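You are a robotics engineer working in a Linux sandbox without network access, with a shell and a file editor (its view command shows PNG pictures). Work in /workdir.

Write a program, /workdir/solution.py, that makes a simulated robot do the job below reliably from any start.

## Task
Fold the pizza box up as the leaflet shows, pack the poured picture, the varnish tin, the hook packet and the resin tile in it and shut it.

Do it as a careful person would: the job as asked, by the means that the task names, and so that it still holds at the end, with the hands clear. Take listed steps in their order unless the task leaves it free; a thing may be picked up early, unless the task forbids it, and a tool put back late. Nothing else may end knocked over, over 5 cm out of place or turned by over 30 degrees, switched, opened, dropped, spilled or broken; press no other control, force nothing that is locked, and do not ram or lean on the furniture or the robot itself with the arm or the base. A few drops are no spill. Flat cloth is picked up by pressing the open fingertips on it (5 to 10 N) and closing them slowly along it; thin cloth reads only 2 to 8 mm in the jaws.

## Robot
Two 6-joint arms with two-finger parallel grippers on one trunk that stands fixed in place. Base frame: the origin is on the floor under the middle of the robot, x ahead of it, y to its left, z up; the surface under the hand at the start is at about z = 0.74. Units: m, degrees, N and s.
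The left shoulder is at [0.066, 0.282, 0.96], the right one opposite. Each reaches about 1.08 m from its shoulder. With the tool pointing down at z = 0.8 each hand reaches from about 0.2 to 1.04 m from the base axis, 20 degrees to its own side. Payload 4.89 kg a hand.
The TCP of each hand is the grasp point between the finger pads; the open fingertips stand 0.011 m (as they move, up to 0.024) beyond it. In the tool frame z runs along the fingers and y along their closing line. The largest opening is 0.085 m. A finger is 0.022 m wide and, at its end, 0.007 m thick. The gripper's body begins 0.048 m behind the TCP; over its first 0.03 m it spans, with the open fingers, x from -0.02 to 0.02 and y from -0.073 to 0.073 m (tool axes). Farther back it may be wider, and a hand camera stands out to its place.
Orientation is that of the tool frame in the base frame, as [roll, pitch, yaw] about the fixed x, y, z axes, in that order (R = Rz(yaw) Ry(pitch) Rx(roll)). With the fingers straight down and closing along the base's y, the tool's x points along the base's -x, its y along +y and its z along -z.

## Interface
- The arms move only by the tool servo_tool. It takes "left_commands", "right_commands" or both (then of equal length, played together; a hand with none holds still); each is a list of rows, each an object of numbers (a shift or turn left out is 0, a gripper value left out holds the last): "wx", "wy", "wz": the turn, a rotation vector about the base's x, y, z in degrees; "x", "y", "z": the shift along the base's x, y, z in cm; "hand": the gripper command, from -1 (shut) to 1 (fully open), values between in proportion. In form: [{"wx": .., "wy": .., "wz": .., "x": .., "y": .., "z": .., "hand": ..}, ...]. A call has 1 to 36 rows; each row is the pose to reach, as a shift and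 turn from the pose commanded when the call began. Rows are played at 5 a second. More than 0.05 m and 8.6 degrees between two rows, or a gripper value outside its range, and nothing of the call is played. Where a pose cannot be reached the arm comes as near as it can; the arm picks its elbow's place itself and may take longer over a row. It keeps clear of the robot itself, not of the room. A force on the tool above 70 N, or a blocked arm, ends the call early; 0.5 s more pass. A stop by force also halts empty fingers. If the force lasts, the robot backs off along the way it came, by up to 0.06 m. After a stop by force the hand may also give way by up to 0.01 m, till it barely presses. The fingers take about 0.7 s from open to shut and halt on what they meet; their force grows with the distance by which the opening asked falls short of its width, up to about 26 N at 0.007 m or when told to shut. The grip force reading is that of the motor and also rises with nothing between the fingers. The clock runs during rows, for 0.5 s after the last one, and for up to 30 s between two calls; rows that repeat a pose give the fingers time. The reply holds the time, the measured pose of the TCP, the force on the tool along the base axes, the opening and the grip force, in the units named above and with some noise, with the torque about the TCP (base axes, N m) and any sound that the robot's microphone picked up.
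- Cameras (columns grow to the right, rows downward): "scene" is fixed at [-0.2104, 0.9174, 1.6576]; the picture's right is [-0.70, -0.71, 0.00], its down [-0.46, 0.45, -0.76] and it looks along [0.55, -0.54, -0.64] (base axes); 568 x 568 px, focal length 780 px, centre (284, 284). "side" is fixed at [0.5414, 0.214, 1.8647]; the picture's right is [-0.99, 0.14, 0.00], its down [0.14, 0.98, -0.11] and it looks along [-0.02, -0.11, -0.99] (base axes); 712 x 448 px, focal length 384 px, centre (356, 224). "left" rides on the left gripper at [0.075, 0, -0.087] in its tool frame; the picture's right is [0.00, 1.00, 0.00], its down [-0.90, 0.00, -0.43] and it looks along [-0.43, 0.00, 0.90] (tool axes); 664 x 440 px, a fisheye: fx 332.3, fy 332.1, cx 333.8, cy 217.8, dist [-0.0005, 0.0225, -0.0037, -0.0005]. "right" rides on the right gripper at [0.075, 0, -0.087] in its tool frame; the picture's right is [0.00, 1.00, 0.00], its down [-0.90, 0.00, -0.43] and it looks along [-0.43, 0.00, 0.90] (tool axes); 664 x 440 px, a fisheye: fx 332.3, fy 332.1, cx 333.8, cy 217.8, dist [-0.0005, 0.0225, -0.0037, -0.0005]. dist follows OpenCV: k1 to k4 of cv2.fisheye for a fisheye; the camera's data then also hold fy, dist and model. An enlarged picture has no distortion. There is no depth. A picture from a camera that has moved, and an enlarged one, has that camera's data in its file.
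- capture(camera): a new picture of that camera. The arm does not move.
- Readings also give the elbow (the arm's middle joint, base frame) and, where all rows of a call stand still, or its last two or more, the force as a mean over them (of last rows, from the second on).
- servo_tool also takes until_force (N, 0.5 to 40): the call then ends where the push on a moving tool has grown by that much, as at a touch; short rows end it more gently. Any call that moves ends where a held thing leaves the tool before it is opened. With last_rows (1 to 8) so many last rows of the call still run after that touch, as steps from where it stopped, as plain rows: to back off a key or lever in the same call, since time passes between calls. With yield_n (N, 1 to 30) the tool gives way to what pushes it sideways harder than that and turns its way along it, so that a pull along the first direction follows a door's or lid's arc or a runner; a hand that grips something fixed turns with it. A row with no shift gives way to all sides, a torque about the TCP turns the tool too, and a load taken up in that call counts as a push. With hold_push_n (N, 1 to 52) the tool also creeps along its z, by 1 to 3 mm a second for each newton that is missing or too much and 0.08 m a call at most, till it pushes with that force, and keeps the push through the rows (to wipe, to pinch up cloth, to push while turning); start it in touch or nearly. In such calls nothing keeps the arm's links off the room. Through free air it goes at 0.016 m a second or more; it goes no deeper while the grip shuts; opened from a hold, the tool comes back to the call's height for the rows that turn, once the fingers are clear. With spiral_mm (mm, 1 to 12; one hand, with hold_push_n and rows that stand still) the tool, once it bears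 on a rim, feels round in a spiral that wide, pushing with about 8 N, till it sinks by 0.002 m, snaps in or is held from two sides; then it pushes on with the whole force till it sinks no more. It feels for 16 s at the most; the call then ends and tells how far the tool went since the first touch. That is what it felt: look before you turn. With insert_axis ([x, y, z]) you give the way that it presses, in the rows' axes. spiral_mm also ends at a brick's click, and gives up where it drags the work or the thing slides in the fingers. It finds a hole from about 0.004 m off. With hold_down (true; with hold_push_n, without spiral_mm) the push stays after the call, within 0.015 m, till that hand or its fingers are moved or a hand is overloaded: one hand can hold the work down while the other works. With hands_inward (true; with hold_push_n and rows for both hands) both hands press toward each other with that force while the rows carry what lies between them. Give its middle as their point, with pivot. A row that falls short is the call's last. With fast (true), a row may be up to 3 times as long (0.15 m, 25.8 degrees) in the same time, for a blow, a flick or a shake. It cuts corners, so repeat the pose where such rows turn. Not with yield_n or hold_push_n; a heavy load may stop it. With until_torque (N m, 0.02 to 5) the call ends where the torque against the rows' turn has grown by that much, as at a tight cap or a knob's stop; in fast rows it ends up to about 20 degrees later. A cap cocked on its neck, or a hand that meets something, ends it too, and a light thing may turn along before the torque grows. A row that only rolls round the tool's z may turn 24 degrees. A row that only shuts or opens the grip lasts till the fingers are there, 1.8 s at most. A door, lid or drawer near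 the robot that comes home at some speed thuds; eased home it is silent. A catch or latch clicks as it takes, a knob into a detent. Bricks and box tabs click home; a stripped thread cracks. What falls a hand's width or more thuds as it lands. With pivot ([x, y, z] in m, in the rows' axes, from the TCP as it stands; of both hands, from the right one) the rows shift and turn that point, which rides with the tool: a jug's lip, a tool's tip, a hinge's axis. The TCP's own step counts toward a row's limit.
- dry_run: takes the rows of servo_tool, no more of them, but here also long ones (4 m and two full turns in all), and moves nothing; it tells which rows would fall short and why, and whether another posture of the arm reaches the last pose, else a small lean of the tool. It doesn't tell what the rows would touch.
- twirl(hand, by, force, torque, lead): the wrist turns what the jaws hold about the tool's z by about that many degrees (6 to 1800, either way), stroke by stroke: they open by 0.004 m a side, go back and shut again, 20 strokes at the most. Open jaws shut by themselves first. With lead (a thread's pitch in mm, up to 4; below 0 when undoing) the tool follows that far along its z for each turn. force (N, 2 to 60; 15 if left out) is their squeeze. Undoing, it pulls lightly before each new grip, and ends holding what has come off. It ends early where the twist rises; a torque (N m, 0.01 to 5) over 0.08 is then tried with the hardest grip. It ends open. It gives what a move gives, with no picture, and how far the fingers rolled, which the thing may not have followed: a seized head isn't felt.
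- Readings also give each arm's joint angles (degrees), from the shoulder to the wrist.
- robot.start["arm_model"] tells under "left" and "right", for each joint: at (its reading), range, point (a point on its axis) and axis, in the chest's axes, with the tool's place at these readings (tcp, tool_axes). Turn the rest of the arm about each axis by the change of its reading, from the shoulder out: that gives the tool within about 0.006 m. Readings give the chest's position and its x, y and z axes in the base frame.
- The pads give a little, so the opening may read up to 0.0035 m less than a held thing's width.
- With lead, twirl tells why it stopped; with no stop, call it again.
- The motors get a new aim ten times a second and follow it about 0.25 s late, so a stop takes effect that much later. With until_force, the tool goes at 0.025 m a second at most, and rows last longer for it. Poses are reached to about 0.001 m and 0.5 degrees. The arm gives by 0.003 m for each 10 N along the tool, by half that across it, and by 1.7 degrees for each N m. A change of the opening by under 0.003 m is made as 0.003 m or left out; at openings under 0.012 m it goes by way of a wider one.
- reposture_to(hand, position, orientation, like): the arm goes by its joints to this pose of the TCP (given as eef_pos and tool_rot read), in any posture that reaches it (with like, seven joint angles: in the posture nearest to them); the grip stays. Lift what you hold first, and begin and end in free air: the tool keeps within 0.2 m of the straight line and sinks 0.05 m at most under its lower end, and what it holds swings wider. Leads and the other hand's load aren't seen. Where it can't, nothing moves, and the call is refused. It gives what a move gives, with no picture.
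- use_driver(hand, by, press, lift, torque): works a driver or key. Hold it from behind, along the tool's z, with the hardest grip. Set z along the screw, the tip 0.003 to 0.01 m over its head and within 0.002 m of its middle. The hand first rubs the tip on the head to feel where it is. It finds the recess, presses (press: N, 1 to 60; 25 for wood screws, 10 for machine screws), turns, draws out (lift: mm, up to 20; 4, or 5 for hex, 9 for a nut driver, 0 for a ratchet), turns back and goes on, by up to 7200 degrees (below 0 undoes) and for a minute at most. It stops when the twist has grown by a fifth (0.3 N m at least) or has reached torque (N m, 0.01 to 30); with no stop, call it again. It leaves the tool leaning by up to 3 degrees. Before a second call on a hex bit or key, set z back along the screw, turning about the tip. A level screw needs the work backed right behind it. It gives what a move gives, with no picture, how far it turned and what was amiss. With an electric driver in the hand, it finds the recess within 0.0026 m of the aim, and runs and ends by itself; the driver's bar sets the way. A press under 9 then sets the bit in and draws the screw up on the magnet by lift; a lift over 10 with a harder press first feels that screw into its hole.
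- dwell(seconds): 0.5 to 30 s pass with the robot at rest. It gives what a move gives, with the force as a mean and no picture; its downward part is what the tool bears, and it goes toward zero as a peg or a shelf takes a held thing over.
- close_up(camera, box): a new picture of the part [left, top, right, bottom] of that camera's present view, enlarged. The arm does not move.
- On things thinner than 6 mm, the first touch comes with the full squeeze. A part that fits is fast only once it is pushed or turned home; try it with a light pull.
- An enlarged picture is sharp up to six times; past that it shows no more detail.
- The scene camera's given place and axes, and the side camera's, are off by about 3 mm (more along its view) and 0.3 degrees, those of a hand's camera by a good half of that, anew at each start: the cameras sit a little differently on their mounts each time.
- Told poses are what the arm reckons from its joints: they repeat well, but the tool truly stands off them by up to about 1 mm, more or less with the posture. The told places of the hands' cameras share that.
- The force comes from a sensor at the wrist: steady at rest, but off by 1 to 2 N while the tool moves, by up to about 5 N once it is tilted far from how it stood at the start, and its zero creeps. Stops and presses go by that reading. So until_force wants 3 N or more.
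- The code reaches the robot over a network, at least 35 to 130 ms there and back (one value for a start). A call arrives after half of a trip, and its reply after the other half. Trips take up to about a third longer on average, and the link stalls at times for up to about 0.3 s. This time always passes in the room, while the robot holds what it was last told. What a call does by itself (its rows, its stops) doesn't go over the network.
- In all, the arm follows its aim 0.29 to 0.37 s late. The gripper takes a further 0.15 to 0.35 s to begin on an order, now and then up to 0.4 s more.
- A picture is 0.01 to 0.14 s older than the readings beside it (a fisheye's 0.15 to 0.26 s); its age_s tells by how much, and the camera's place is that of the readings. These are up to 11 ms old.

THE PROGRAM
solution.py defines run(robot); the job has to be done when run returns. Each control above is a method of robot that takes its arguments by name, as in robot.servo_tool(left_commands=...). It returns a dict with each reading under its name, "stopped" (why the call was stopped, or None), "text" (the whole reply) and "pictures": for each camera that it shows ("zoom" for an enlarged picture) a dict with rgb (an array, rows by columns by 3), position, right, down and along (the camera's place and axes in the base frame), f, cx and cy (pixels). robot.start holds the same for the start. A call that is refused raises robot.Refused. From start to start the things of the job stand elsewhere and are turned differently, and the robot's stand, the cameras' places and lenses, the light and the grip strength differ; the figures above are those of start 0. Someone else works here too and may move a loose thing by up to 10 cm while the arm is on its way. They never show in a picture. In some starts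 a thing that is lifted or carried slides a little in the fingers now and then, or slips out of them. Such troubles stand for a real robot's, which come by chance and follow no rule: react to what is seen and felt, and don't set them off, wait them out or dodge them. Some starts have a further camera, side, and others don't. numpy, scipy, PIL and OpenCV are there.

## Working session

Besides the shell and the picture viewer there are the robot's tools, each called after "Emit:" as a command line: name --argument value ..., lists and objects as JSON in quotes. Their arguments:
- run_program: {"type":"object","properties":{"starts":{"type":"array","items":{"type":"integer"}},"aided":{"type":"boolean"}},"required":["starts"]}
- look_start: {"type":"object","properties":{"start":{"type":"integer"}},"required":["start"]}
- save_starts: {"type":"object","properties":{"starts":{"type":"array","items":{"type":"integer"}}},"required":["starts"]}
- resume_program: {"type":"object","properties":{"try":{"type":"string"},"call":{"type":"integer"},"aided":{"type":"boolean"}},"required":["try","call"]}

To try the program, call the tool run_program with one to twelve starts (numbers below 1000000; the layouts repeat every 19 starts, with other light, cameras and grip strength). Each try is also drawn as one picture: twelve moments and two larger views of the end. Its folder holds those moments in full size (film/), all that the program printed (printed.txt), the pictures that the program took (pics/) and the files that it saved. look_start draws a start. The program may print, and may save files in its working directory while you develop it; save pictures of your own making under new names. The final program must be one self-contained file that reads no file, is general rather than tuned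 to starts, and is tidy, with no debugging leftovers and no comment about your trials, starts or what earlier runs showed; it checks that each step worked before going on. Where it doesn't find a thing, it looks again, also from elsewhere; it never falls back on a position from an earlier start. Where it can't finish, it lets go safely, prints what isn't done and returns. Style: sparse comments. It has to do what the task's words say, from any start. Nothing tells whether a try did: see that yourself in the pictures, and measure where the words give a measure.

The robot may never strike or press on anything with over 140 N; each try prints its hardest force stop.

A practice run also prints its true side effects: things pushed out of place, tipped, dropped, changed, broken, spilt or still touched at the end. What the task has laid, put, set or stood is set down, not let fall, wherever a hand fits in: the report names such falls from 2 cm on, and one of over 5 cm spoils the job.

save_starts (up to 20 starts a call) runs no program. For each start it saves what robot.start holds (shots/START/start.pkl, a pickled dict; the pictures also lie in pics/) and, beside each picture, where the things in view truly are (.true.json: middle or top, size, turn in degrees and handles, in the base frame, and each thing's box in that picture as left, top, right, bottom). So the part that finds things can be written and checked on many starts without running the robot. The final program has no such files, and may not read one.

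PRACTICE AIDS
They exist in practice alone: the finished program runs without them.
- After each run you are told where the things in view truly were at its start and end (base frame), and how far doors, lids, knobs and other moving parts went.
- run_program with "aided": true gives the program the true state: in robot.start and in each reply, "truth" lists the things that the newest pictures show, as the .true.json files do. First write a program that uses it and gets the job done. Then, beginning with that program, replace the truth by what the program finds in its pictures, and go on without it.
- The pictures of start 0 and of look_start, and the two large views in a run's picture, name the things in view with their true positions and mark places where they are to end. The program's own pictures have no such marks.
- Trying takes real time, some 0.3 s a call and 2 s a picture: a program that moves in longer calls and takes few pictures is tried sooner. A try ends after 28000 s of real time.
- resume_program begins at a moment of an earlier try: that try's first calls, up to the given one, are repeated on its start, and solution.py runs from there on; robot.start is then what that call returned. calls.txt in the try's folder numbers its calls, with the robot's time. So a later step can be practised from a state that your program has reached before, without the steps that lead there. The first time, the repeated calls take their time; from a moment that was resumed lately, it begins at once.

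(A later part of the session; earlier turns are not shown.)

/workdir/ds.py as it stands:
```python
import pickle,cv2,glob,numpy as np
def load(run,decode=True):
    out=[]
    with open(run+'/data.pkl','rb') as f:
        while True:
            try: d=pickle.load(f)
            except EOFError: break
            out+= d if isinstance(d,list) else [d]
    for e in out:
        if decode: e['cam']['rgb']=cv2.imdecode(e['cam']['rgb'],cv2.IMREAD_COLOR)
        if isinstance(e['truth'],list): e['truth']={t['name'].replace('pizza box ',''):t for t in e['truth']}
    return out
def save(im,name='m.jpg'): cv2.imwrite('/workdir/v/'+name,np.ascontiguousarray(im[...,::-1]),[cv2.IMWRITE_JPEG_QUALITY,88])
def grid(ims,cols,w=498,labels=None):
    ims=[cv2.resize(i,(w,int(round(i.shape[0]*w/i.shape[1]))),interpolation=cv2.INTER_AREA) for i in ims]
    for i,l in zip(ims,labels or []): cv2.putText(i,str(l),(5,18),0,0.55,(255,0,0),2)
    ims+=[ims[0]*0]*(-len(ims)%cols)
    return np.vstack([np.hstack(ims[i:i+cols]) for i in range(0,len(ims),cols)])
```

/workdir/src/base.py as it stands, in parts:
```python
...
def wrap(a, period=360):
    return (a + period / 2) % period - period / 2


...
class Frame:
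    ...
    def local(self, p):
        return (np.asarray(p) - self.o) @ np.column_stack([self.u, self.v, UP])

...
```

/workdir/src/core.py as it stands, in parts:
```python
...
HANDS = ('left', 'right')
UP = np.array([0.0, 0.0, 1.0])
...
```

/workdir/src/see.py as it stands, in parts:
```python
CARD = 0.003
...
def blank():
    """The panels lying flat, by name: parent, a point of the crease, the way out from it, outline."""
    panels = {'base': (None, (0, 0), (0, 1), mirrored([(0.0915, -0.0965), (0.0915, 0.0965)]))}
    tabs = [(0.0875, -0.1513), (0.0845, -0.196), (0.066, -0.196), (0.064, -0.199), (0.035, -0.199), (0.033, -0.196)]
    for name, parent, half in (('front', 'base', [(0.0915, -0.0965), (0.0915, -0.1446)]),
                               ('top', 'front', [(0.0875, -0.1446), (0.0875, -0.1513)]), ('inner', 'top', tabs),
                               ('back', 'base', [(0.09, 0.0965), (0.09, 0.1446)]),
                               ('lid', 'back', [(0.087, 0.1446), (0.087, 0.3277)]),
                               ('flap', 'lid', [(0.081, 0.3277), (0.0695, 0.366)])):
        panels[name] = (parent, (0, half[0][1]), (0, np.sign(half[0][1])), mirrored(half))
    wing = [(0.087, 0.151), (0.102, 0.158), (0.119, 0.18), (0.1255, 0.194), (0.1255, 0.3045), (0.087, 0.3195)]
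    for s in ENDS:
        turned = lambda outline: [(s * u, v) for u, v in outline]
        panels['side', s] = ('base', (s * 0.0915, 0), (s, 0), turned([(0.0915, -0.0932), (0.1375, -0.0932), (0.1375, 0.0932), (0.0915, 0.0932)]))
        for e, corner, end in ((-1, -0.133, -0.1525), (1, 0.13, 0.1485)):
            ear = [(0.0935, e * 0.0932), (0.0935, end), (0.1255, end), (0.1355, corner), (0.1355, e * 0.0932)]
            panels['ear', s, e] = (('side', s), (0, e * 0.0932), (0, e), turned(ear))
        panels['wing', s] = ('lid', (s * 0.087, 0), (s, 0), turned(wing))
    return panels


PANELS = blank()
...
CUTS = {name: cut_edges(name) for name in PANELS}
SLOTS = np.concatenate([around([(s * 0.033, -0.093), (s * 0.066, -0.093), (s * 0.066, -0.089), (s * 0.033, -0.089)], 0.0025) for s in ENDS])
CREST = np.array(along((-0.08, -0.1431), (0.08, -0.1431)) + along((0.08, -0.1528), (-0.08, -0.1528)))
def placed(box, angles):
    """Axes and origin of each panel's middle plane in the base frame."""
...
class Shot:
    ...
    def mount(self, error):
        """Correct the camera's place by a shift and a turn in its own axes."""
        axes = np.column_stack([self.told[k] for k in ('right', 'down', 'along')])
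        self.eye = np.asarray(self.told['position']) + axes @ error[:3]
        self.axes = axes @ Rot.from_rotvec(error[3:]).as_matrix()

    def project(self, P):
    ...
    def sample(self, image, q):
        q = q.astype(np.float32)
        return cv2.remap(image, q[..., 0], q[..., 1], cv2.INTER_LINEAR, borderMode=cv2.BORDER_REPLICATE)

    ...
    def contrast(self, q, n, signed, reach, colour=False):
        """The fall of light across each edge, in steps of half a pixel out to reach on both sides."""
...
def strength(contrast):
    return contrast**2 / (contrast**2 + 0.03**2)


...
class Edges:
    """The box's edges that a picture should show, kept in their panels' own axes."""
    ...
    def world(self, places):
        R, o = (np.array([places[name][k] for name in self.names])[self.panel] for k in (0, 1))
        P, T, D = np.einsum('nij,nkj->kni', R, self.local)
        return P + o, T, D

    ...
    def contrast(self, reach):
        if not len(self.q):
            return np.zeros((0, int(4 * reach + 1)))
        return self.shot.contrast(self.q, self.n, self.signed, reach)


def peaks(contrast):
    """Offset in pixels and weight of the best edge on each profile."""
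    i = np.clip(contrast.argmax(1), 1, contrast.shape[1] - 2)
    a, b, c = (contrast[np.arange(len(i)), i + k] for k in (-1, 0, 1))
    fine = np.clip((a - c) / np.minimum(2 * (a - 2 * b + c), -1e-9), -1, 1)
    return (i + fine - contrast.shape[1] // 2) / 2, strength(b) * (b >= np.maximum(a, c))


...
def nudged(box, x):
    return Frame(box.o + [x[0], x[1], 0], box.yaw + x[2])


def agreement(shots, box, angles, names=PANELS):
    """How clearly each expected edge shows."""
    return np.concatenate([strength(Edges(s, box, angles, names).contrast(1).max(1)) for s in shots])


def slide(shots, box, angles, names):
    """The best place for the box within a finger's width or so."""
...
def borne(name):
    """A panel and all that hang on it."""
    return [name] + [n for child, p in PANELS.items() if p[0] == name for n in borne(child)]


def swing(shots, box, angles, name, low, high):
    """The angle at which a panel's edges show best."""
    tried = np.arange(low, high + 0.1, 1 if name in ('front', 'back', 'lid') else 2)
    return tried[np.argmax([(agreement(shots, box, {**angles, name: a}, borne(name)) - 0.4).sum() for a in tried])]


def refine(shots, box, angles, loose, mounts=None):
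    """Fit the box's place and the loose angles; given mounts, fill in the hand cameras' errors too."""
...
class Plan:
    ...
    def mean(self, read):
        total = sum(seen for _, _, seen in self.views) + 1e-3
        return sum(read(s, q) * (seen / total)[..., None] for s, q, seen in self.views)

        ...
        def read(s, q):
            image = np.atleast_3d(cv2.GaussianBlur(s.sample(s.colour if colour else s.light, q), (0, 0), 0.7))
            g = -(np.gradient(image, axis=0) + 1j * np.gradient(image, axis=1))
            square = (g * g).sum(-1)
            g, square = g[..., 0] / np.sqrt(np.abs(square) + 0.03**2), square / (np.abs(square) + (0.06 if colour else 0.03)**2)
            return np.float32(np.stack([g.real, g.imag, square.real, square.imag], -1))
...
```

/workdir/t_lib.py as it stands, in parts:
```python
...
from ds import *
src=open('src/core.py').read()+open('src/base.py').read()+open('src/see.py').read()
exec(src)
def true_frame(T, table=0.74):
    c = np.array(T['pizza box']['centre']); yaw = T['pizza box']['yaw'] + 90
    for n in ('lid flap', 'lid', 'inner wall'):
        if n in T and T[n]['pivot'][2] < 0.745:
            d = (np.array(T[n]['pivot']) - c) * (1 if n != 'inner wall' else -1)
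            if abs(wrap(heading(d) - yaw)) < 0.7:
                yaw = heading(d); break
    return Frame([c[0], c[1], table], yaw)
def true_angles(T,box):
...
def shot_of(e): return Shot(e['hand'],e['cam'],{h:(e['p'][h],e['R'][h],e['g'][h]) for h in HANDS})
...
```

```bash
cd /workdir && cat > t_cal.py <<'E'
from t_lib import *
import pickle
M={}
for run in sorted(glob.glob('runs/03[3-5]_*')):
    D=load(run)
    k=[i for i,e in enumerate(D) if e['stage']=='fold_sides']
    if not k: continue
    S=D[k[0]-2:k[0]+2]
    T={}
    for e in S: T.update(e['truth'])
    b0=true_frame(T); shots=[shot_of(e) for e in S]
    out=[]
    for sub in (shots[:1],shots[1:2],shots):
        c=slide(sub,nudged(b0,[0.004,0.004,1]),{},PANELS); c,_=refine(sub,c,{},[])
        out.append(np.round(b0.local(c.o)[:2]*1000,1))
    m={}
    c,_=refine(shots,c,{},[],m)
    ag=agreement(shots,c,{})
    res=np.concatenate([peaks(Edges(s,c,{}).contrast(2))[0] for s in shots])
    M[run]=m
    print(run[5:],*out,'cal',np.round(b0.local(c.o)[:2]*1000,1),round(wrap(c.yaw-b0.yaw),2),'ag %.2f n %d med %.2f mad %.2f'%(ag.mean(),len(ag),np.median(res),np.median(abs(res))),*[np.round(m[h]*1000,1) for h in HANDS])
pickle.dump(M,open('mounts.pkl','wb'))
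E
python3 t_cal.py
```

```text
033_start0 [-0.5  2. ] [-0.6  2.3] [-0.9 -0.1] cal [-0.  -0.9] -0.15 ag 0.83 n 1059 med 0.16 mad 0.47 [ 2.5 -0.7  2.2  0.6  1.3  0.4] [ 0.2  0.1  0.4 -0.5 -1.1  0.6]
033_start10 [-1.8  0.6] [0.8 4.2] [0.8 0.4] cal [-0.4  0.7] -0.15 ag 0.91 n 1094 med 0.13 mad 0.44 [ 0.1  0.2  2.7  0.6 -1.2  1.3] [ 2.1 -0.4  1.5  1.5  2.1 -0. ]
033_start12 [-0.8  3.2] [ 3.1 -6.1] [-1.1  0.5] cal [0.4 0.9] -0.23 ag 0.88 n 1040 med 0.14 mad 0.48 [ 2.1  0.1  2.9 -0.1 -0.1  1.7] [ 0.2 -0.5  4.9  0.2 -0.9 -0.2]
033_start3 [0.7 0.4] [-1.   3.2] [0.4 1.9] cal [0.2 1.8] -0.02 ag 0.93 n 1068 med 0.16 mad 0.43 [ 0.9  0.5 -0.8  1.1  0.7  0.9] [-1.5 -0.6  3.7  0.2  0.6 -1.3]
034_start0 [-0.6  1.6] [-0.7  2.3] [-0.9  1.9] cal [-1.3  0.7] 0.08 ag 0.81 n 1089 med 0.09 mad 0.42 [ 0.9 -1.5  1.6  1.3  1.1 -0.6] [ 1.2 -0.7  0.1  0.6  0.7  0.8]
034_start10 [-1.8  0. ] [0.2 3.5] [ 0.5 -0.2] cal [-0.4  0.1] -0.03 ag 0.91 n 1097 med 0.16 mad 0.50 [ 0.2  0.3  2.6  0.5 -1.2  1.3] [ 2.2 -0.5  1.6  1.   2.2  0.5]
035_start21 [-3.   2.9] [-0.2  2.5] [-2.8 -0.3] cal [-0.7  1.2] -0.04 ag 0.87 n 1037 med 0.07 mad 0.49 [ 1.7  1.1  1.8 -1.9 -0.3 -0.9] [ 1.6 -0.5  1.6  0.2  0.4 -0.2]
035_start23 [-2.2  2.2] [-3.8  0.9] [-2.4  0.7] cal [-1.5 -0. ] -0.23 ag 0.66 n 1045 med 0.18 mad 0.82 [-0.7  0.5 -0.4 -0.1  0.6 -0.8] [-0.6  0.8  2.4 -0.7 -2.4  1. ]
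035_start25 [0.6 2.2] [-1.5  0.9] [-1.2  0.6] cal [0.5 1.3] -0.15 ag 0.89 n 1040 med 0.13 mad 0.50 [ 0.9  0.2  2.9  0.7 -0.8  1.1] [-0.4  1.2 -0.7 -0.4  0.5  1.5]
035_start28 [-2.3 -0.1] [-1.2  0.4] [-0.4  0.2] cal [-1.1  1.1] 0.06 ag 0.87 n 1066 med 0.15 mad 0.45 [-0.6 -0.1  2.8 -0.2 -1.5 -0. ] [-0.9 -0.3  1.8 -0.1 -1.2  0.1]
035_start30 [-1.6  1.7] [-1.7  4.3] [-1.3  1.2] cal [-1.5  1. ] -0.21 ag 0.91 n 1081 med 0.17 mad 0.48 [ 0.6  0.2  4.1 -0.1 -1.   1.5] [ 2.2 -0.1  2.2 -0.1  1.7  0.7]
035_start34 [-2.1  2.9] [-0.7 -3.9] [-1.4 -0.1] cal [-1.2  1.9] -0.01 ag 0.81 n 1036 med 0.21 mad 0.56 [ 0.5  1.   4.2 -0.1 -0.7 -0.2] [ 1.5 -1.3  3.9  0.8 -0.1  0.1]
035_start8 [-2.   1.9] [-0.8  5. ] [-2.  -0.4] cal [-1.   0.8] 0.04 ag 0.82 n 1057 med 0.26 mad 0.55 [ 1.2  0.8  1.5 -0.3 -0.4  1.3] [ 2.7 -0.4  1.2  0.2  2.7  0.6]
```

```bash
cd /workdir && cat > t_geo.py <<'E'
from t_lib import *
import pickle,collections
R=collections.defaultdict(list)
for run in sorted(glob.glob('runs/03[35]_*')):
    D=load(run)
    k=[i for i,e in enumerate(D) if e['stage']=='fold_sides']
    if not k: continue
    for S in (D[4:6],D[k[0]-2:k[0]+1]):
      T={}
      for e in S: T.update(e['truth'])
      b0=true_frame(T); shots=[shot_of(e) for e in S]
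      for s in shots:
        c=slide([s],b0,{},PANELS); c,_=refine([s],c,{},[])
        if np.linalg.norm(c.o-b0.o)>0.005: continue
        E=Edges(s,c,{}); off,w=peaks(E.contrast(4))
        P,Tn,Dk=E.world(placed(c,{}))
        for i in range(len(off)):
            if w[i]<0.5 or abs(E.local[i,2,2])>0: continue
            sc=((s.project(P[i]+Dk[i]*1e-3)-E.q[i])*E.n[i]).sum()
            l=E.local[i]; sg=np.sign(l[0,0]) or 1
            n=E.names[E.panel[i]]; n=n if isinstance(n,str) else n[0]+str(n[2:])
            R[(n,round(l[2,0]*sg,2)+0,round(l[2,1],2)+0,round((l[0]@l[2])*1000,1))].append(off[i]/sc)
for k in sorted(R):
    if len(R[k])>15: print(k,len(R[k]),'%.2f  +-%.2f'%(np.median(R[k]),np.median(abs(R[k]-np.median(R[k])))))
E
python3 t_geo.py
```

```text
('back', np.float64(1.0), np.float64(0.0), np.float64(90.0)) 496 0.45  +-0.38
('base', np.float64(-1.0), np.float64(0.0), np.float64(-66.0)) 77 -1.50  +-0.46
('base', np.float64(0.0), np.float64(-1.0), np.float64(89.0)) 1232 -0.13  +-0.28
('base', np.float64(0.0), np.float64(1.0), np.float64(-93.0)) 1206 0.03  +-0.30
('base', np.float64(1.0), np.float64(0.0), np.float64(33.0)) 93 -1.14  +-0.82
('ear(-1,)', np.float64(-1.0), np.float64(0.0), np.float64(-93.5)) 180 0.16  +-0.09
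('ear(-1,)', np.float64(0.0), np.float64(-1.0), np.float64(152.5)) 287 1.30  +-1.10
('ear(-1,)', np.float64(0.89), np.float64(-0.46), np.float64(181.3)) 288 1.40  +-0.88
('ear(-1,)', np.float64(1.0), np.float64(0.0), np.float64(135.5)) 487 1.15  +-0.76
('ear(1,)', np.float64(-1.0), np.float64(0.0), np.float64(-93.5)) 377 0.39  +-0.21
('ear(1,)', np.float64(0.0), np.float64(1.0), np.float64(148.5)) 199 -0.73  +-0.85
('ear(1,)', np.float64(0.88), np.float64(0.48), np.float64(181.0)) 163 -0.18  +-0.58
('ear(1,)', np.float64(1.0), np.float64(0.0), np.float64(135.5)) 288 0.50  +-0.24
('flap', np.float64(0.0), np.float64(1.0), np.float64(366.0)) 420 -0.04  +-0.27
('flap', np.float64(0.96), np.float64(0.29), np.float64(171.8)) 229 0.09  +-1.15
('front', np.float64(1.0), np.float64(0.0), np.float64(91.5)) 635 0.09  +-0.52
('inner', np.float64(-0.83), np.float64(-0.55), np.float64(81.3)) 55 1.28  +-0.78
('inner', np.float64(0.0), np.float64(-1.0), np.float64(196.0)) 483 1.83  +-0.44
('inner', np.float64(0.0), np.float64(-1.0), np.float64(199.0)) 272 1.90  +-0.41
('inner', np.float64(0.83), np.float64(-0.55), np.float64(163.6)) 49 1.98  +-0.46
('inner', np.float64(1.0), np.float64(-0.07), np.float64(97.4)) 359 0.27  +-0.38
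('side()', np.float64(1.0), np.float64(0.0), np.float64(137.5)) 2005 0.92  +-0.76
('top', np.float64(1.0), np.float64(0.0), np.float64(87.5)) 46 0.47  +-0.55
('wing()', np.float64(0.36), np.float64(0.93), np.float64(329.3)) 418 0.35  +-0.46
('wing()', np.float64(0.42), np.float64(-0.91), np.float64(-100.0)) 60 0.89  +-0.80
('wing()', np.float64(0.79), np.float64(-0.61), np.float64(-15.9)) 236 1.14  +-1.49
('wing()', np.float64(0.91), np.float64(-0.42), np.float64(32.1)) 178 0.03  +-0.90
('wing()', np.float64(1.0), np.float64(0.0), np.float64(125.5)) 1453 0.19  +-0.52
```

```bash
cd /workdir && cat > t_rect.py <<'E'
from t_lib import *
import pickle
M=pickle.load(open('mounts.pkl','rb'))
ims=[]
for run,idx in (('runs/035_start25',(14,15)),):
  D=load(run)
  for i,(v0,v1) in zip(idx,((-0.215,0.035),(0.125,0.375))):
    e=D[i]; s=shot_of(e); b=true_frame(e['truth'])
    c=slide([s],b,{},PANELS); c,_=refine([s],c,{},[])
    k=3200
    U,V=np.mgrid[-0.15:0.15:1/k,v0:v1:1/k]
    P=c.o+U[...,None]*c.u+V[...,None]*c.v+UP*CARD
    im=s.sample(s.rgb,s.project(P)).copy()
    for n in PANELS:
        for p in CUTS[n][:,0]: cv2.circle(im,(int((p[1]-v0)*k*16),int((p[0]+0.15)*k*16)),20,(255,0,0),-1,cv2.LINE_AA,4)
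    for p in SLOTS[:,0]: cv2.circle(im,(int((p[1]-v0)*k*16),int((p[0]+0.15)*k*16)),20,(255,0,0),-1,cv2.LINE_AA,4)
    ims.append(im[:,:800])
save(np.hstack(ims))
E
python3 t_rect.py; python3 -c "
import pickle;L=pickle.load(open('/workdir/layouts.pkl','rb'));print(type(L)); print(str(L[0])[:1500])"
```

```text
<class 'dict'>
{'edge': np.float64(0.37700000000000006), 'T': {'pizza box': {'name': 'pizza box', 'centre': [0.536, 0.169, 0.741], 'size': [0.183, 0.193, 0.003], 'yaw': 173.0, 'tilt': 0, 'foot_top_z': [0.74, 0.743], 'box': [116, 49, 300, 237]}, 'poured picture': {'name': 'poured picture', 'centre': [0.559, 0.478, 0.748], 'size': [0.05, 0.14, 0.017], 'yaw': -149.0, 'tilt': 0, 'foot_top_z': [0.74, 0.757], 'box': [418, 119, 543, 224]}, 'pizza box inside': {'name': 'pizza box inside', 'top': [0.536, 0.168, 0.743], 'size': [0.156, 0.156], 'yaw': 173.0}, 'varnish tin': {'name': 'varnish tin', 'centre': [0.674, 0.45, 0.749], 'size': [0.046, 0.046, 0.018], 'yaw': -86.0, 'tilt': 0, 'foot_top_z': [0.74, 0.758], 'box': [427, 243, 466, 282]}, 'hook packet': {'name': 'hook packet', 'centre': [0.693, -0.201, 0.749], 'size': [0.06, 0.04, 0.018], 'yaw': 59.0, 'tilt': 0, 'foot_top_z': [0.74, 0.758], 'box': [14, 242, 46, 282]}, 'resin tile': {'name': 'resin tile', 'centre': [0.459, -0.274, 0.748], 'size': [0.042, 0.042, 0.016], 'yaw': -9.0, 'tilt': 0, 'foot_top_z': [0.74, 0.756], 'box': [-48, 111, -19, 150]}, 'pizza box wall top': {'name': 'pizza box wall top', 'centre': [0.554, 0.316, 0.741], 'moves': 'turns', 'axis': [0.99, -0.12, 0.0], 'pivot': [0.554, 0.313, 0.741], 'now': -0.0, 'shut_open': [90.0, 0.0], 'box': [326, 82, 356, 240]}, 'pizza box front wall': {'name': 'pizza box front wall', 'centre': [0.551, 0.289, 0.741], 'moves': 'turns', 'axis': [0.99, -0.12, 0.0], 'pivot': [0.548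, 0.265, 0.741], 'now':
```

View /workdir/v/m.jpg

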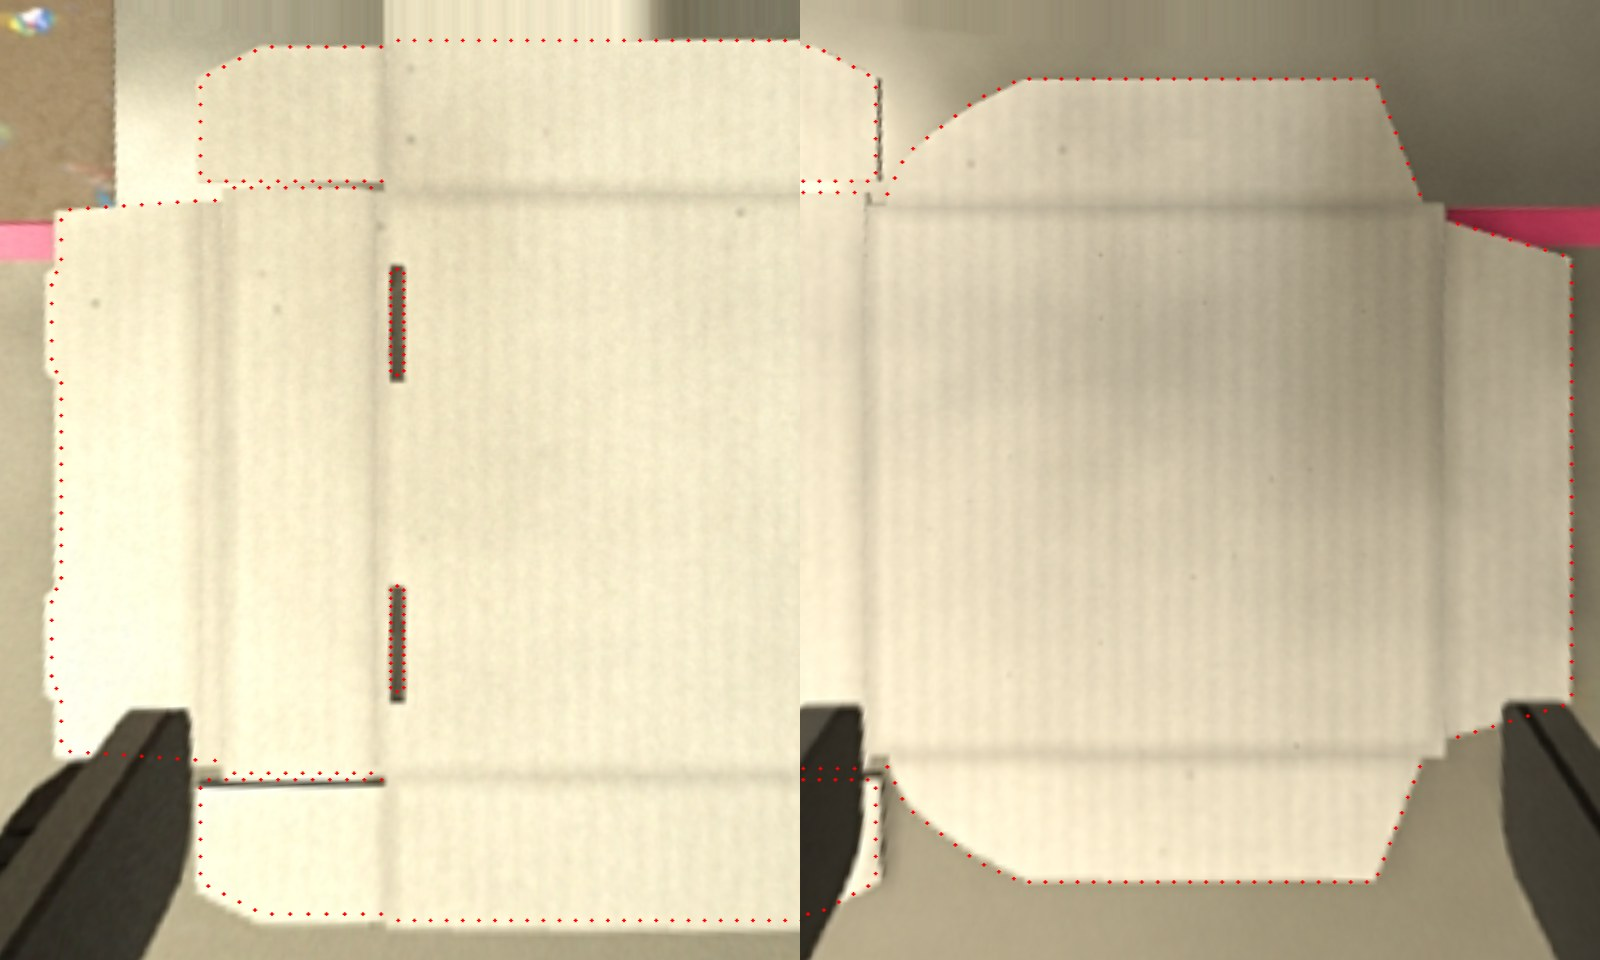

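```bash
cd /workdir && python3 - <<'E'
s=open('src/see.py').read()
s=s.replace("tabs = [(0.0875, -0.1513), (0.0845, -0.196), (0.066, -0.196), (0.064, -0.199), (0.035, -0.199), (0.033, -0.196)]","tabs = [(0.088, -0.1513), (0.085, -0.198), (0.068, -0.198), (0.065, -0.201), (0.035, -0.201), (0.032, -0.198)]")
s=s.replace("[(0.0875, -0.1446), (0.0875, -0.1513)]","[(0.088, -0.1446), (0.088, -0.1513)]")
s=s.replace("(0.1375, -0.0932), (0.1375, 0.0932)","(0.139, -0.0932), (0.139, 0.0932)")
s=s.replace("((-1, -0.133, -0.1525), (1, 0.13, 0.1485))","((-1, -0.135, -0.1535), (1, 0.13, 0.1485))")
s=s.replace("(0.1255, end), (0.1355, corner), (0.1355, e * 0.0932)","(0.1265, end), (0.137, corner), (0.137, e * 0.0932)")
s=s.replace("(s * 0.033, -0.093), (s * 0.066, -0.093), (s * 0.066, -0.089), (s * 0.033, -0.089)","(s * 0.032, -0.093), (s * 0.068, -0.093), (s * 0.068, -0.089), (s * 0.032, -0.089)")
open('src/see.py','w').write(s)
s=open('t_geo.py').read()
s=s.replace("for S in (D[4:6],D[k[0]-2:k[0]+1]):","for S in (D[k[0]-2:k[0]+2],):").replace("      for s in shots:\n        c=slide([s],b0,{},PANELS); c,_=refine([s],c,{},[])\n","      c=slide(shots,b0,{},PANELS); c,_=refine(shots,c,{},[],{})\n      for s in shots:\n")
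s=s.replace("print(k,","print(k[0],*map(float,k[1:]),")
open('t_geo.py','w').write(s)
E
python3 t_cal.py | cut -c1-10,45-; python3 t_geo.py
```

```text
033_start0al [-0.4 -0.4] -0.25 ag 0.89 n 1090 med -0.04 mad 0.46 [ 2.  -0.1  0.3  1.6  1.8  1.7] [ 0.8 -0.8 -0.   0.2  4.3  2.3]
033_start1cal [-0.4  0.9] -0.15 ag 0.91 n 1118 med -0.03 mad 0.46 [-0.2  0.4  0.6  0.6  0.   1.6] [ 2.4 -0.3  0.8  1.   1.6 -0.6]
033_start1] cal [0.3 0.9] -0.25 ag 0.91 n 1057 med 0.02 mad 0.40 [1.9 0.3 0.7 0.1 1.  2. ] [ 0.7 -0.1  4.7 -0.4 -2.   0.3]
033_start3 [0.2 2. ] 0.06 ag 0.94 n 1094 med -0.08 mad 0.41 [ 0.8  0.1 -1.7  0.7 -0.4  2. ] [-1.2 -0.3  1.7  0.6 -0.6 -2. ]
034_start0al [-0.5 -0.6] -0.13 ag 0.89 n 1092 med -0.02 mad 0.45 [ 1.9 -0.   0.3  1.3  1.6  2. ] [ 0.9 -1.  -0.1 -0.1  4.7  2.6]
034_start1.1] cal [-0.4  0.1] -0.05 ag 0.91 n 1119 med -0.04 mad 0.42 [-0.1  0.4  0.4  0.6  0.1  1.5] [ 2.6 -0.3  0.9  0.6  1.5 -0.3]
035_start2.9] cal [-0.9  1.6] -0.01 ag 0.85 n 1055 med -0.06 mad 0.37 [ 1.1  1.4 -0.3 -1.2  0.7 -0.5] [ 0.9 -0.2  1.4  0.5 -0.   0.1]
035_start2] cal [0.1 0.2] -0.06 ag 0.91 n 1053 med 0.05 mad 0.41 [-1.2  2.2 -2.2 -0.4 -0.3 -0.5] [-1.2  0.7  5.5  0.3 -0.3  0.1]
035_start2] cal [0.6 1.3] -0.17 ag 0.89 n 1065 med -0.08 mad 0.38 [0.8 0.4 0.9 0.4 0.5 1.2] [-0.6  1.1 -1.  -1.   2.5  1.6]
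035_start2.3] cal [-1.4  1. ] -0.1 ag 0.91 n 1088 med -0.02 mad 0.36 [-0.9 -0.1  0.5  0.3 -0.8  1.3] [-0.3  0.5  1.7 -0.2 -2.5 -0.2]
035_start3.9] cal [-1.5  1.2] -0.29 ag 0.91 n 1095 med 0.01 mad 0.34 [ 0.5  0.5  2.   0.1 -0.1  2.3] [ 2.  -0.1  1.1 -0.3  2.3  0.2]
035_start3.7] cal [-0.9  1.9] -0.18 ag 0.90 n 1050 med 0.05 mad 0.46 [ 0.9  1.   2.1 -0.5  0.1  1.2] [ 2.3 -0.   4.6 -0.2 -1.   0. ]
035_start8 cal [-1.   0.8] 0.0 ag 0.83 n 1081 med 0.01 mad 0.37 [ 1.1  0.9 -0.3 -0.3 -0.1  1.5] [ 2.9 -0.3  0.4 -0.3  2.9  0.3]
back 1.0 0.0 90.0 405 1.02  +-0.32
base -1.0 0.0 -68.0 58 0.00  +-0.22
base 0.0 -1.0 89.0 894 -0.11  +-0.22
base 0.0 1.0 -93.0 868 -0.04  +-0.22
base 1.0 0.0 32.0 66 0.02  +-0.18
ear(-1,) -1.0 0.0 -93.5 83 -0.78  +-0.16
ear(-1,) 0.0 -1.0 153.5 210 0.52  +-0.32
ear(-1,) 0.87 -0.49 185.8 205 -0.06  +-0.31
ear(-1,) 1.0 0.0 137.0 388 -0.06  +-0.19
ear(1,) -1.0 0.0 -93.5 191 -0.15  +-0.24
ear(1,) 0.0 1.0 148.5 173 -1.42  +-0.65
ear(1,) 0.87 0.49 183.3 167 -0.82  +-0.54
ear(1,) 1.0 0.0 137.0 324 -0.33  +-0.24
flap 0.0 1.0 366.0 284 0.07  +-0.19
flap 0.96 0.29 171.8 128 0.02  +-0.20
front 1.0 0.0 91.5 444 0.56  +-0.32
inner -0.71 -0.71 117.4 38 -0.15  +-0.15
inner 0.0 -1.0 198.0 338 -0.10  +-0.10
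inner 0.0 -1.0 201.0 226 -0.12  +-0.11
inner 0.71 -0.71 188.1 42 -0.12  +-0.14
inner 1.0 -0.06 97.5 319 0.31  +-0.12
side() 1.0 0.0 139.0 1778 -0.09  +-0.28
top 1.0 0.0 88.0 35 0.26  +-0.10
wing() 0.36 0.93 329.3 258 0.15  +-0.45
wing() 0.42 -0.91 -100.0 39 0.97  +-0.31
wing() 0.79 -0.61 -15.9 182 1.10  +-0.58
wing() 0.91 -0.42 32.1 103 0.77  +-0.55
wing() 1.0 0.0 125.5 821 0.75  +-0.42
```

```bash
cd /workdir && python3 - <<'E'
s=open('src/see.py').read()
s=s.replace("tabs = [(0.088, -0.1513), (0.085, -0.198), (0.068, -0.198), (0.065, -0.201), (0.035, -0.201), (0.032, -0.198)]","tabs = [(0.0883, -0.1513), (0.0853, -0.197), (0.068, -0.197), (0.065, -0.2), (0.035, -0.2), (0.032, -0.197)]")
s=s.replace("[(0.088, -0.1446), (0.088, -0.1513)]","[(0.0883, -0.1446), (0.0883, -0.1513)]")
s=s.replace("((-1, -0.135, -0.1535), (1, 0.13, 0.1485))","((-1, -0.134, -0.153), (1, 0.13, 0.148))")
s=s.replace("[(0.0915, -0.0965), (0.0915, -0.1446)]","[(0.092, -0.0965), (0.092, -0.1446)]").replace("[(0.09, 0.0965), (0.09, 0.1446)]","[(0.091, 0.0965), (0.091, 0.1446)]")
s=s.replace("(0.0695, 0.366)","(0.0695, 0.367)").replace("[(0.0935, e * 0.0932), (0.0935, end)","[(0.094, e * 0.0932), (0.094, end)")
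s=s.replace("[(0.087, 0.151), (0.102, 0.158), (0.119, 0.18), (0.1255, 0.194), (0.1255, 0.3045), (0.087, 0.3195)]","[(0.087, 0.151), (0.094, 0.1525), (0.102, 0.158), (0.112, 0.168), (0.12, 0.18), (0.126, 0.194), (0.126, 0.3055), (0.087, 0.3205)]")
s=s.replace("(s * 0.032, -0.093), (s * 0.068, -0.093), (s * 0.068, -0.089), (s * 0.032, -0.089)","(s * 0.032, -0.092), (s * 0.068, -0.092), (s * 0.068, -0.088), (s * 0.032, -0.088)")
open('src/see.py','w').write(s)
E
python3 t_cal.py | sed 's/\[.*cal/cal/'; python3 t_geo.py | awk '$6>0.3||$6<-0.3'
```

```text
033_start0 cal [-1.5 -0. ] -0.11 ag 0.85 n 1075 med -0.04 mad 0.33 [ 0.7 -1.6 -0.7  1.7  1.7  0.3] [ 1.2 -1.2 -1.3  0.1  1.6  0.7]
033_start10 cal [-0.4  0. ] -0.06 ag 0.93 n 1083 med -0.03 mad 0.32 [-0.4  0.6  0.4  1.1 -0.1  0.8] [ 2.4  0.2  0.7  2.1  1.3 -0.8]
033_start12 cal [0.3 0.1] -0.16 ag 0.93 n 1027 med 0.05 mad 0.33 [1.8 0.5 0.6 0.3 0.8 1.8] [ 0.7  0.3  4.5  0.3 -2.8  0.4]
033_start3 cal [0.1 0.9] 0.06 ag 0.97 n 1062 med -0.01 mad 0.30 [ 0.7 -0.2 -2.1  0.5  0.3  1.1] [-1.3 -0.3  1.4  0.5  0.  -2.9]
034_start0 cal [-1.5 -0.2] 0.06 ag 0.84 n 1084 med -0.04 mad 0.33 [ 0.5 -1.5 -0.6  1.5  1.7  0. ] [ 1.1 -1.1 -1.2  0.1  2.2  0.6]
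034_start10 cal [-0.4 -0.7] 0.05 ag 0.93 n 1080 med -0.03 mad 0.30 [-0.3  0.8  0.3  1.2 -0.   0.9] [ 2.6  0.1  0.8  1.6  1.2 -0.3]
035_start21 cal [-0.8  0.4] 0.09 ag 0.90 n 1028 med -0.03 mad 0.29 [ 1.2  1.4 -0.6 -1.4  0.7 -2.1] [ 2.1  0.3  0.9  0.2 -1.7 -0.6]
035_start23 cal [ 0.2 -0.7] -0.1 ag 0.93 n 1027 med 0.08 mad 0.31 [-1.1  2.2 -2.3 -0.  -0.2 -0.9] [-1.2  0.8  5.1  0.4  0.1  0.2]
035_start25 cal [0.7 0.4] -0.12 ag 0.92 n 1032 med -0.04 mad 0.28 [0.7 0.5 0.7 0.8 0.2 1.2] [-0.5  1.2 -1.2 -0.9  2.1  1.8]
035_start28 cal [-1.3  0.2] 0.01 ag 0.93 n 1050 med 0.01 mad 0.28 [-1.1  0.1  0.4  0.4 -0.8  1. ] [-0.4  1.1  1.7  0.7 -2.7 -0.5]
035_start30 cal [-1.3  0.4] -0.14 ag 0.93 n 1060 med 0.03 mad 0.25 [ 0.4  0.7  1.9  0.4 -0.1  1.3] [ 2.1  0.4  1.4  0.1  2.1 -0. ]
035_start34 cal [-0.8  1.1] 0.02 ag 0.92 n 1012 med 0.05 mad 0.30 [ 0.7  1.4  2.1 -0.1  0.2 -0.4] [ 2.7  0.6  4.7  0.6 -2.1 -0.2]
035_start8 cal [-0.9 -0.1] 0.12 ag 0.86 n 1048 med 0.07 mad 0.27 [ 1.   1.  -0.6 -0.1 -0.4  0.9] [2.9 0.1 0.5 0.3 2.6 0.3]
flap 0.96 0.28 169.8 158 0.60  +-0.20
wing() 0.21 -0.98 -129.4 24 0.44  +-0.41
wing() 0.57 -0.82 -72.4 34 0.74  +-0.33
wing() 0.83 -0.55 -0.0 91 -0.51  +-0.31
wing() 1.0 0.0 126.0 844 0.46  +-0.24
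```

```bash
cd /workdir && cat >> src/see.py <<'E'


def fit_box(shots, box, angles, swings):
    """Place and angles of the box near an estimate; swings gives a range for each panel that has been moved."""
    moved = {n for name in swings for n in borne(name)}
    box, angles = slide(shots, box, angles, [n for n in PANELS if n not in moved]), dict(angles)
    for name, (low, high) in swings.items():
        angles[name] = swing(shots, box, angles, name, low, high)
    locked = ('front', 'top', 'inner', ('side', -1), ('side', 1)) if angles.get('inner', 0) > 45 else ()
    return refine(shots, box, angles, [n for n in angles if n in swings or n not in locked])
E
cat > t_track.py <<'E'
from t_lib import *
import pickle,sys
M=pickle.load(open('mounts.pkl','rb'))
rng=np.random.default_rng(0)
def nm(n): return n if isinstance(n,str) else n[0][0]+''.join('+' if k>0 else '-' for k in n[1:])
ALL={}
for run in sys.argv[1:]:
    run='runs/035_start'+run; D=load(run); A={}; prev={}
    ev=[(D[i],D[i+1]) for i in range(len(D)-1) if D[i]['tag']=='box' and D[i]['hand']=='left']
    for j,(a,b) in enumerate(ev):
        T=a['truth']
        if 'pizza box' not in T or T['pizza box']['tilt']: continue
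        b0=true_frame(T); A.update(true_angles(T,b0))
        A={k:v for k,v in A.items() if abs(v)>0.6}
        if A.get('inner',0)>45: A.update({'front':90,('side',1):90,('side',-1):90,'top':90,'inner':90})
        shots=[shot_of(e) for e in (a,b)]
        for s in shots: s.mount(M[run][s.name])
        sw={}
        for n in PANELS:
            if n in A and abs(A[n]-prev.get(n,0))>8 and not (A.get('inner',0)>45 and n in('front','top','inner')) and not (n[0]=='ear' and A[n]<0): sw[n]=(-50 if n[0]=='ear' else 0,120)
        guess={**prev,**{k:v+rng.normal()*2*(v!=90) for k,v in A.items()}}
        t=time.time()
        c,an=fit_box(shots,nudged(b0,[*rng.uniform(-.008,.008,2),rng.uniform(-2,2)]),guess,sw)
        ag=agreement(shots,c,an)
        err=b0.local(c.o)[:2]*1000
        ALL.setdefault((j,a['stage']),[]).append([*err,wrap(c.yaw-b0.yaw),ag.mean(),len(ag)])
        bad=[f'{nm(n)}={an[n]:.0f}/{A.get(n,0):.0f}' for n in an if abs(an[n]-A.get(n,0))>4]
        if bad or abs(err).max()>2 or ag.mean()<0.7: print(run[14:],j,a['stage'],np.round(err,1),'%.1f ag %.2f n %d t %.1f'%(wrap(c.yaw-b0.yaw),ag.mean(),len(ag),time.time()-t),*bad)
        prev=dict(A)
for k,v in sorted(ALL.items()):
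    if len(v)>2: v=np.array(v); print(*k,len(v),'mean',np.round(v[:,:3].mean(0),1),'sd',np.round(v[:,:3].std(0),1),'ag %.2f'%v[:,3].min(),int(v[:,4].min()))
E
python3 t_track.py 8 21 25 30 34 32 28
```

```text
8 6 fold_ears [-0.9  0. ] 0.0 ag 0.80 n 311 t 0.3 s+=89/95
8 7 fold_ears [-1.   0.2] 0.0 ag 0.67 n 273 t 0.3
8 16 crease_lid [-2.2  1. ] 0.3 ag 0.80 n 231 t 0.3 e--=85/90
8 19 crease_lid [-0.9  0. ] 0.1 ag 0.79 n 247 t 0.3 flap=53/57
8 21 raise_lid [-0.6 -1.1] 0.6 ag 0.61 n 596 t 0.1 w-=99/94
8 23 pack [-0.7 -0.3] 0.4 ag 0.64 n 527 t 0.1 w+=102/96
8 24 pack [ 0.3 -1.3] 0.4 ag 0.82 n 657 t 0.1 e+-=96/90
8 25 pack [ 0.4 -1.4] 0.3 ag 0.79 n 565 t 0.1 lid=-1/3
8 27 shut [-0.9 -1.8] 0.2 ag 0.60 n 273 t 0.8 flap=116/87
21 7 fold_ears [-0.6  1.3] 0.1 ag 0.77 n 267 t 0.3 s+=90/95
21 12 fold_front [-0.4  0.7] -0.4 ag 0.80 n 538 t 0.5 e+-=82/86
21 14 fold_front [-0.5 -0.7] -0.0 ag 0.82 n 366 t 0.1 e++=80/84
21 17 crease_lid [-0.9  0.6] 0.3 ag 0.75 n 247 t 0.2 e-+=80/86 e++=89/84
21 21 raise_lid [-0.5  1. ] -0.3 ag 0.63 n 617 t 0.1
21 22 pack [-0.4  2. ] -0.5 ag 0.82 n 739 t 0.5
21 25 pack [-0.4 -0. ] -0.3 ag 0.79 n 568 t 0.1 w+=92/97
21 26 shut [-0.7  0.7] -0.8 ag 0.71 n 563 t 0.1 w-=90/95 back=14/18
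21 27 shut [-0.4 -3.9] -0.1 ag 0.57 n 274 t 0.5 flap=120/87 lid=105/93
25 5 fold_ears [ 0.6 -0.2] -0.3 ag 0.91 n 346 t 0.1 e-+=-40/-45
25 6 fold_ears [ 0.5 -0.3] -0.3 ag 0.89 n 309 t 0.3 s+=89/95
25 14 fold_front [ 0.3 -0.9] -0.0 ag 0.85 n 361 t 0.1 e++=81/86
25 21 raise_lid [ 0.4 -0.3] -0.4 ag 0.62 n 593 t 0.1 w-=100/95
25 24 pack [ 0.4 -0.1] -0.3 ag 0.82 n 671 t 0.1 back=27/32
25 26 shut [ 0.4 -0.8] -0.3 ag 0.71 n 505 t 0.1 w-=100/95
25 27 shut [-0.2 -1.3] -0.3 ag 0.79 n 206 t 0.7 flap=32/87 lid=107/92
30 5 fold_ears [-1.4  0.2] -0.2 ag 0.83 n 346 t 0.1 s-=89/95
30 6 fold_ears [-0.8  0.3] -0.1 ag 0.88 n 309 t 0.3 s+=90/96
30 12 fold_front [-0.9  0.1] -0.5 ag 0.81 n 539 t 0.5 inner=7/1
30 13 fold_front [-1.4  0.4] -0.4 ag 0.88 n 373 t 0.1 e--=84/90
30 14 fold_front [-1.7  0.2] -0.3 ag 0.89 n 370 t 0.1 e+-=85/90
30 16 crease_lid [-0.5  1. ] -0.0 ag 0.82 n 232 t 0.2 e-+=90/85 e--=94/90
30 21 raise_lid [-0.5  0.4] -0.4 ag 0.60 n 595 t 0.1
30 23 pack [-0.   1.6] -0.5 ag 0.84 n 544 t 0.1 e--=94/90
30 25 pack [-0.9  0.3] -0.5 ag 0.80 n 563 t 0.1 e+-=84/90
30 26 shut [-0.3  0.3] -0.3 ag 0.88 n 501 t 0.1 e--=95/90
30 27 shut [-1.2 -3.6] -0.3 ag 0.58 n 270 t 0.6 flap=116/87
34 5 fold_ears [-1.1  1.9] -0.1 ag 0.87 n 348 t 0.1 e++=-40/-45
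34 7 fold_ears [-1.   2.1] -0.0 ag 0.72 n 269 t 0.3
34 11 fold_front [-0.6  0.3] -0.0 ag 0.80 n 513 t 0.1 e-+=80/85
34 16 crease_lid [-0.6  1.1] 0.1 ag 0.81 n 238 t 0.2 e-+=90/85
34 19 crease_lid [-1.1  1.8] -0.1 ag 0.76 n 254 t 0.2 e+-=84/90
34 21 raise_lid [-1.   0.6] 0.8 ag 0.59 n 587 t 0.1 w-=102/95
34 23 pack [-1.   0.6] 0.2 ag 0.72 n 501 t 0.1 w+=100/96
34 25 pack [-0.3 -0.4] 0.2 ag 0.76 n 549 t 0.1 e+-=95/90
34 27 shut [-1.5 -2.8] 0.4 ag 0.57 n 268 t 0.5 flap=120/87Traceback (most recent call last):
  File "/workdir/t_track.py", line 17, in <module>
    for s in shots: s.mount(M[run][s.name])
                            ~^^^^^
KeyError: 'runs/035_start32'
```

```bash
cd /workdir && python3 t_track.py 8 21 25 30 34 28 | grep mean; cat > t_show.py <<'E'
from t_lib import *
import pickle
M=pickle.load(open('mounts.pkl','rb'))
def drawq(s,box,an,k=2):
    im=cv2.resize(s.rgb,None,fx=k,fy=k,interpolation=cv2.INTER_CUBIC); E=Edges(s,box,an)
    for q,v in zip(E.q,strength(E.contrast(1).max(1))):
        cv2.circle(im,tuple(np.int32(((q+0.5)*k-0.5)*16)),26,(0,200,0) if v>0.4 else (255,0,0),-1,cv2.LINE_AA,4)
    return im
if __name__=='__main__':
    ims=[]
    for run,idx in (('runs/035_start30',(21,27)),):
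        D=load(run); A={}
        ev=[(D[i],D[i+1]) for i in range(len(D)-1) if D[i]['tag']=='box' and D[i]['hand']=='left']
        for j,(a,b) in enumerate(ev):
            b0=true_frame(a['truth']); A.update(true_angles(a['truth'],b0))
            if j in idx:
                print(A)
                for e in (a,b):
                    s=shot_of(e); s.mount(M[run][s.name]); ims.append(drawq(s,b0,A))
    save(grid(ims,2,800))
E
python3 t_show.py
```

```text
0  6 mean [-0.3  0.3 -0.1] sd [0.6 0.5 0.1] ag 0.93 635
1 draw_blank 6 mean [-0.2  0.5 -0.1] sd [0.7 0.3 0. ] ag 0.82 603
2 fold_sides 6 mean [-0.7  0.3 -0. ] sd [0.7 0.4 0.3] ag 0.91 404
3 fold_sides 6 mean [-0.3  0.5 -0.3] sd [0.5 0.7 0.2] ag 0.82 381
4 fold_sides 6 mean [-0.5  0.7 -0.1] sd [0.5 0.7 0.2] ag 0.85 368
5 fold_ears 6 mean [-0.8  0.6 -0.1] sd [0.7 0.8 0.1] ag 0.83 335
6 fold_ears 6 mean [-0.7  0.5 -0.1] sd [0.6 0.7 0.1] ag 0.78 308
7 fold_ears 6 mean [-0.7  0.7 -0.1] sd [0.6 0.7 0.1] ag 0.67 267
8 fold_ears 6 mean [-0.4  0.  -0.1] sd [0.6 0.7 0.2] ag 0.90 275
9 fold_ears 6 mean [-0.6 -0.1 -0.1] sd [0.6 0.8 0.1] ag 0.88 288
10 fold_ears 6 mean [-0.6 -0.2 -0.1] sd [0.6 0.7 0.1] ag 0.86 295
11 fold_front 6 mean [-0.5  0.  -0.1] sd [0.6 0.6 0.1] ag 0.78 509
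12 fold_front 6 mean [-0.5  0.1 -0.4] sd [0.5 0.4 0.1] ag 0.75 533
13 fold_front 6 mean [-0.6 -0.7 -0.3] sd [0.5 0.6 0.2] ag 0.80 362
14 fold_front 6 mean [-0.6 -0.8 -0.3] sd [0.6 0.6 0.2] ag 0.81 361
15 crease_lid 6 mean [-0.6  0.8 -0.1] sd [1.  0.4 0.2] ag 0.80 218
16 crease_lid 6 mean [-0.5  0.8  0. ] sd [1.  0.4 0.2] ag 0.80 229
17 crease_lid 6 mean [-0.5  0.7 -0.1] sd [0.8 0.6 0.2] ag 0.75 236
18 crease_lid 6 mean [ 0.   0.6 -0.2] sd [0.7 0.3 0.1] ag 0.75 207
19 crease_lid 6 mean [-0.1  1.  -0.2] sd [0.8 0.6 0.1] ag 0.71 242
20 raise_lid 6 mean [-0.7 -0.4 -0.1] sd [0.7 0.6 0.1] ag 0.73 318
21 raise_lid 6 mean [-0.5 -0.   0.2] sd [0.5 0.7 0.5] ag 0.59 587
22 pack 6 mean [-0.5  0.8 -0. ] sd [0.4 0.7 0.4] ag 0.78 610
23 pack 6 mean [-0.6  0.6 -0.1] sd [0.4 0.6 0.4] ag 0.64 501
24 pack 6 mean [-0.2 -0.4  0. ] sd [0.5 0.5 0.3] ag 0.78 657
25 pack 5 mean [-0.2 -0.4 -0.2] sd [0.5 0.6 0.3] ag 0.76 549
26 shut 5 mean [-0.5 -0.1 -0.1] sd [0.4 0.7 0.5] ag 0.71 480
27 shut 5 mean [-0.8 -2.7 -0. ] sd [0.5 1.  0.3] ag 0.57 206
{'lid': 0.1, 'front': 89.4, 'top': 91.8, ('wing', -1): 95.2, 'flap': 56.0, 'inner': 87.4, ('side', -1): 90.1, ('ear', -1, -1): 89.6, ('wing', 1): 94.6, 'back': -0.1, ('ear', 1, 1): 85.3, ('ear', -1, 1): 85.5, ('side', 1): 90.2, ('ear', 1, -1): 89.6}
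{'lid': 92.7, 'front': 89.4, 'top': 91.8, ('wing', -1): 94.4, 'flap': 86.9, 'inner': 87.4, ('side', -1): 90.1, ('ear', -1, -1): 89.6, ('wing', 1): 93.9, 'back': 31.6, ('ear', 1, 1): 85.3, ('ear', -1, 1): 85.5, ('side', 1): 90.2, ('ear', 1, -1): 89.6}
```

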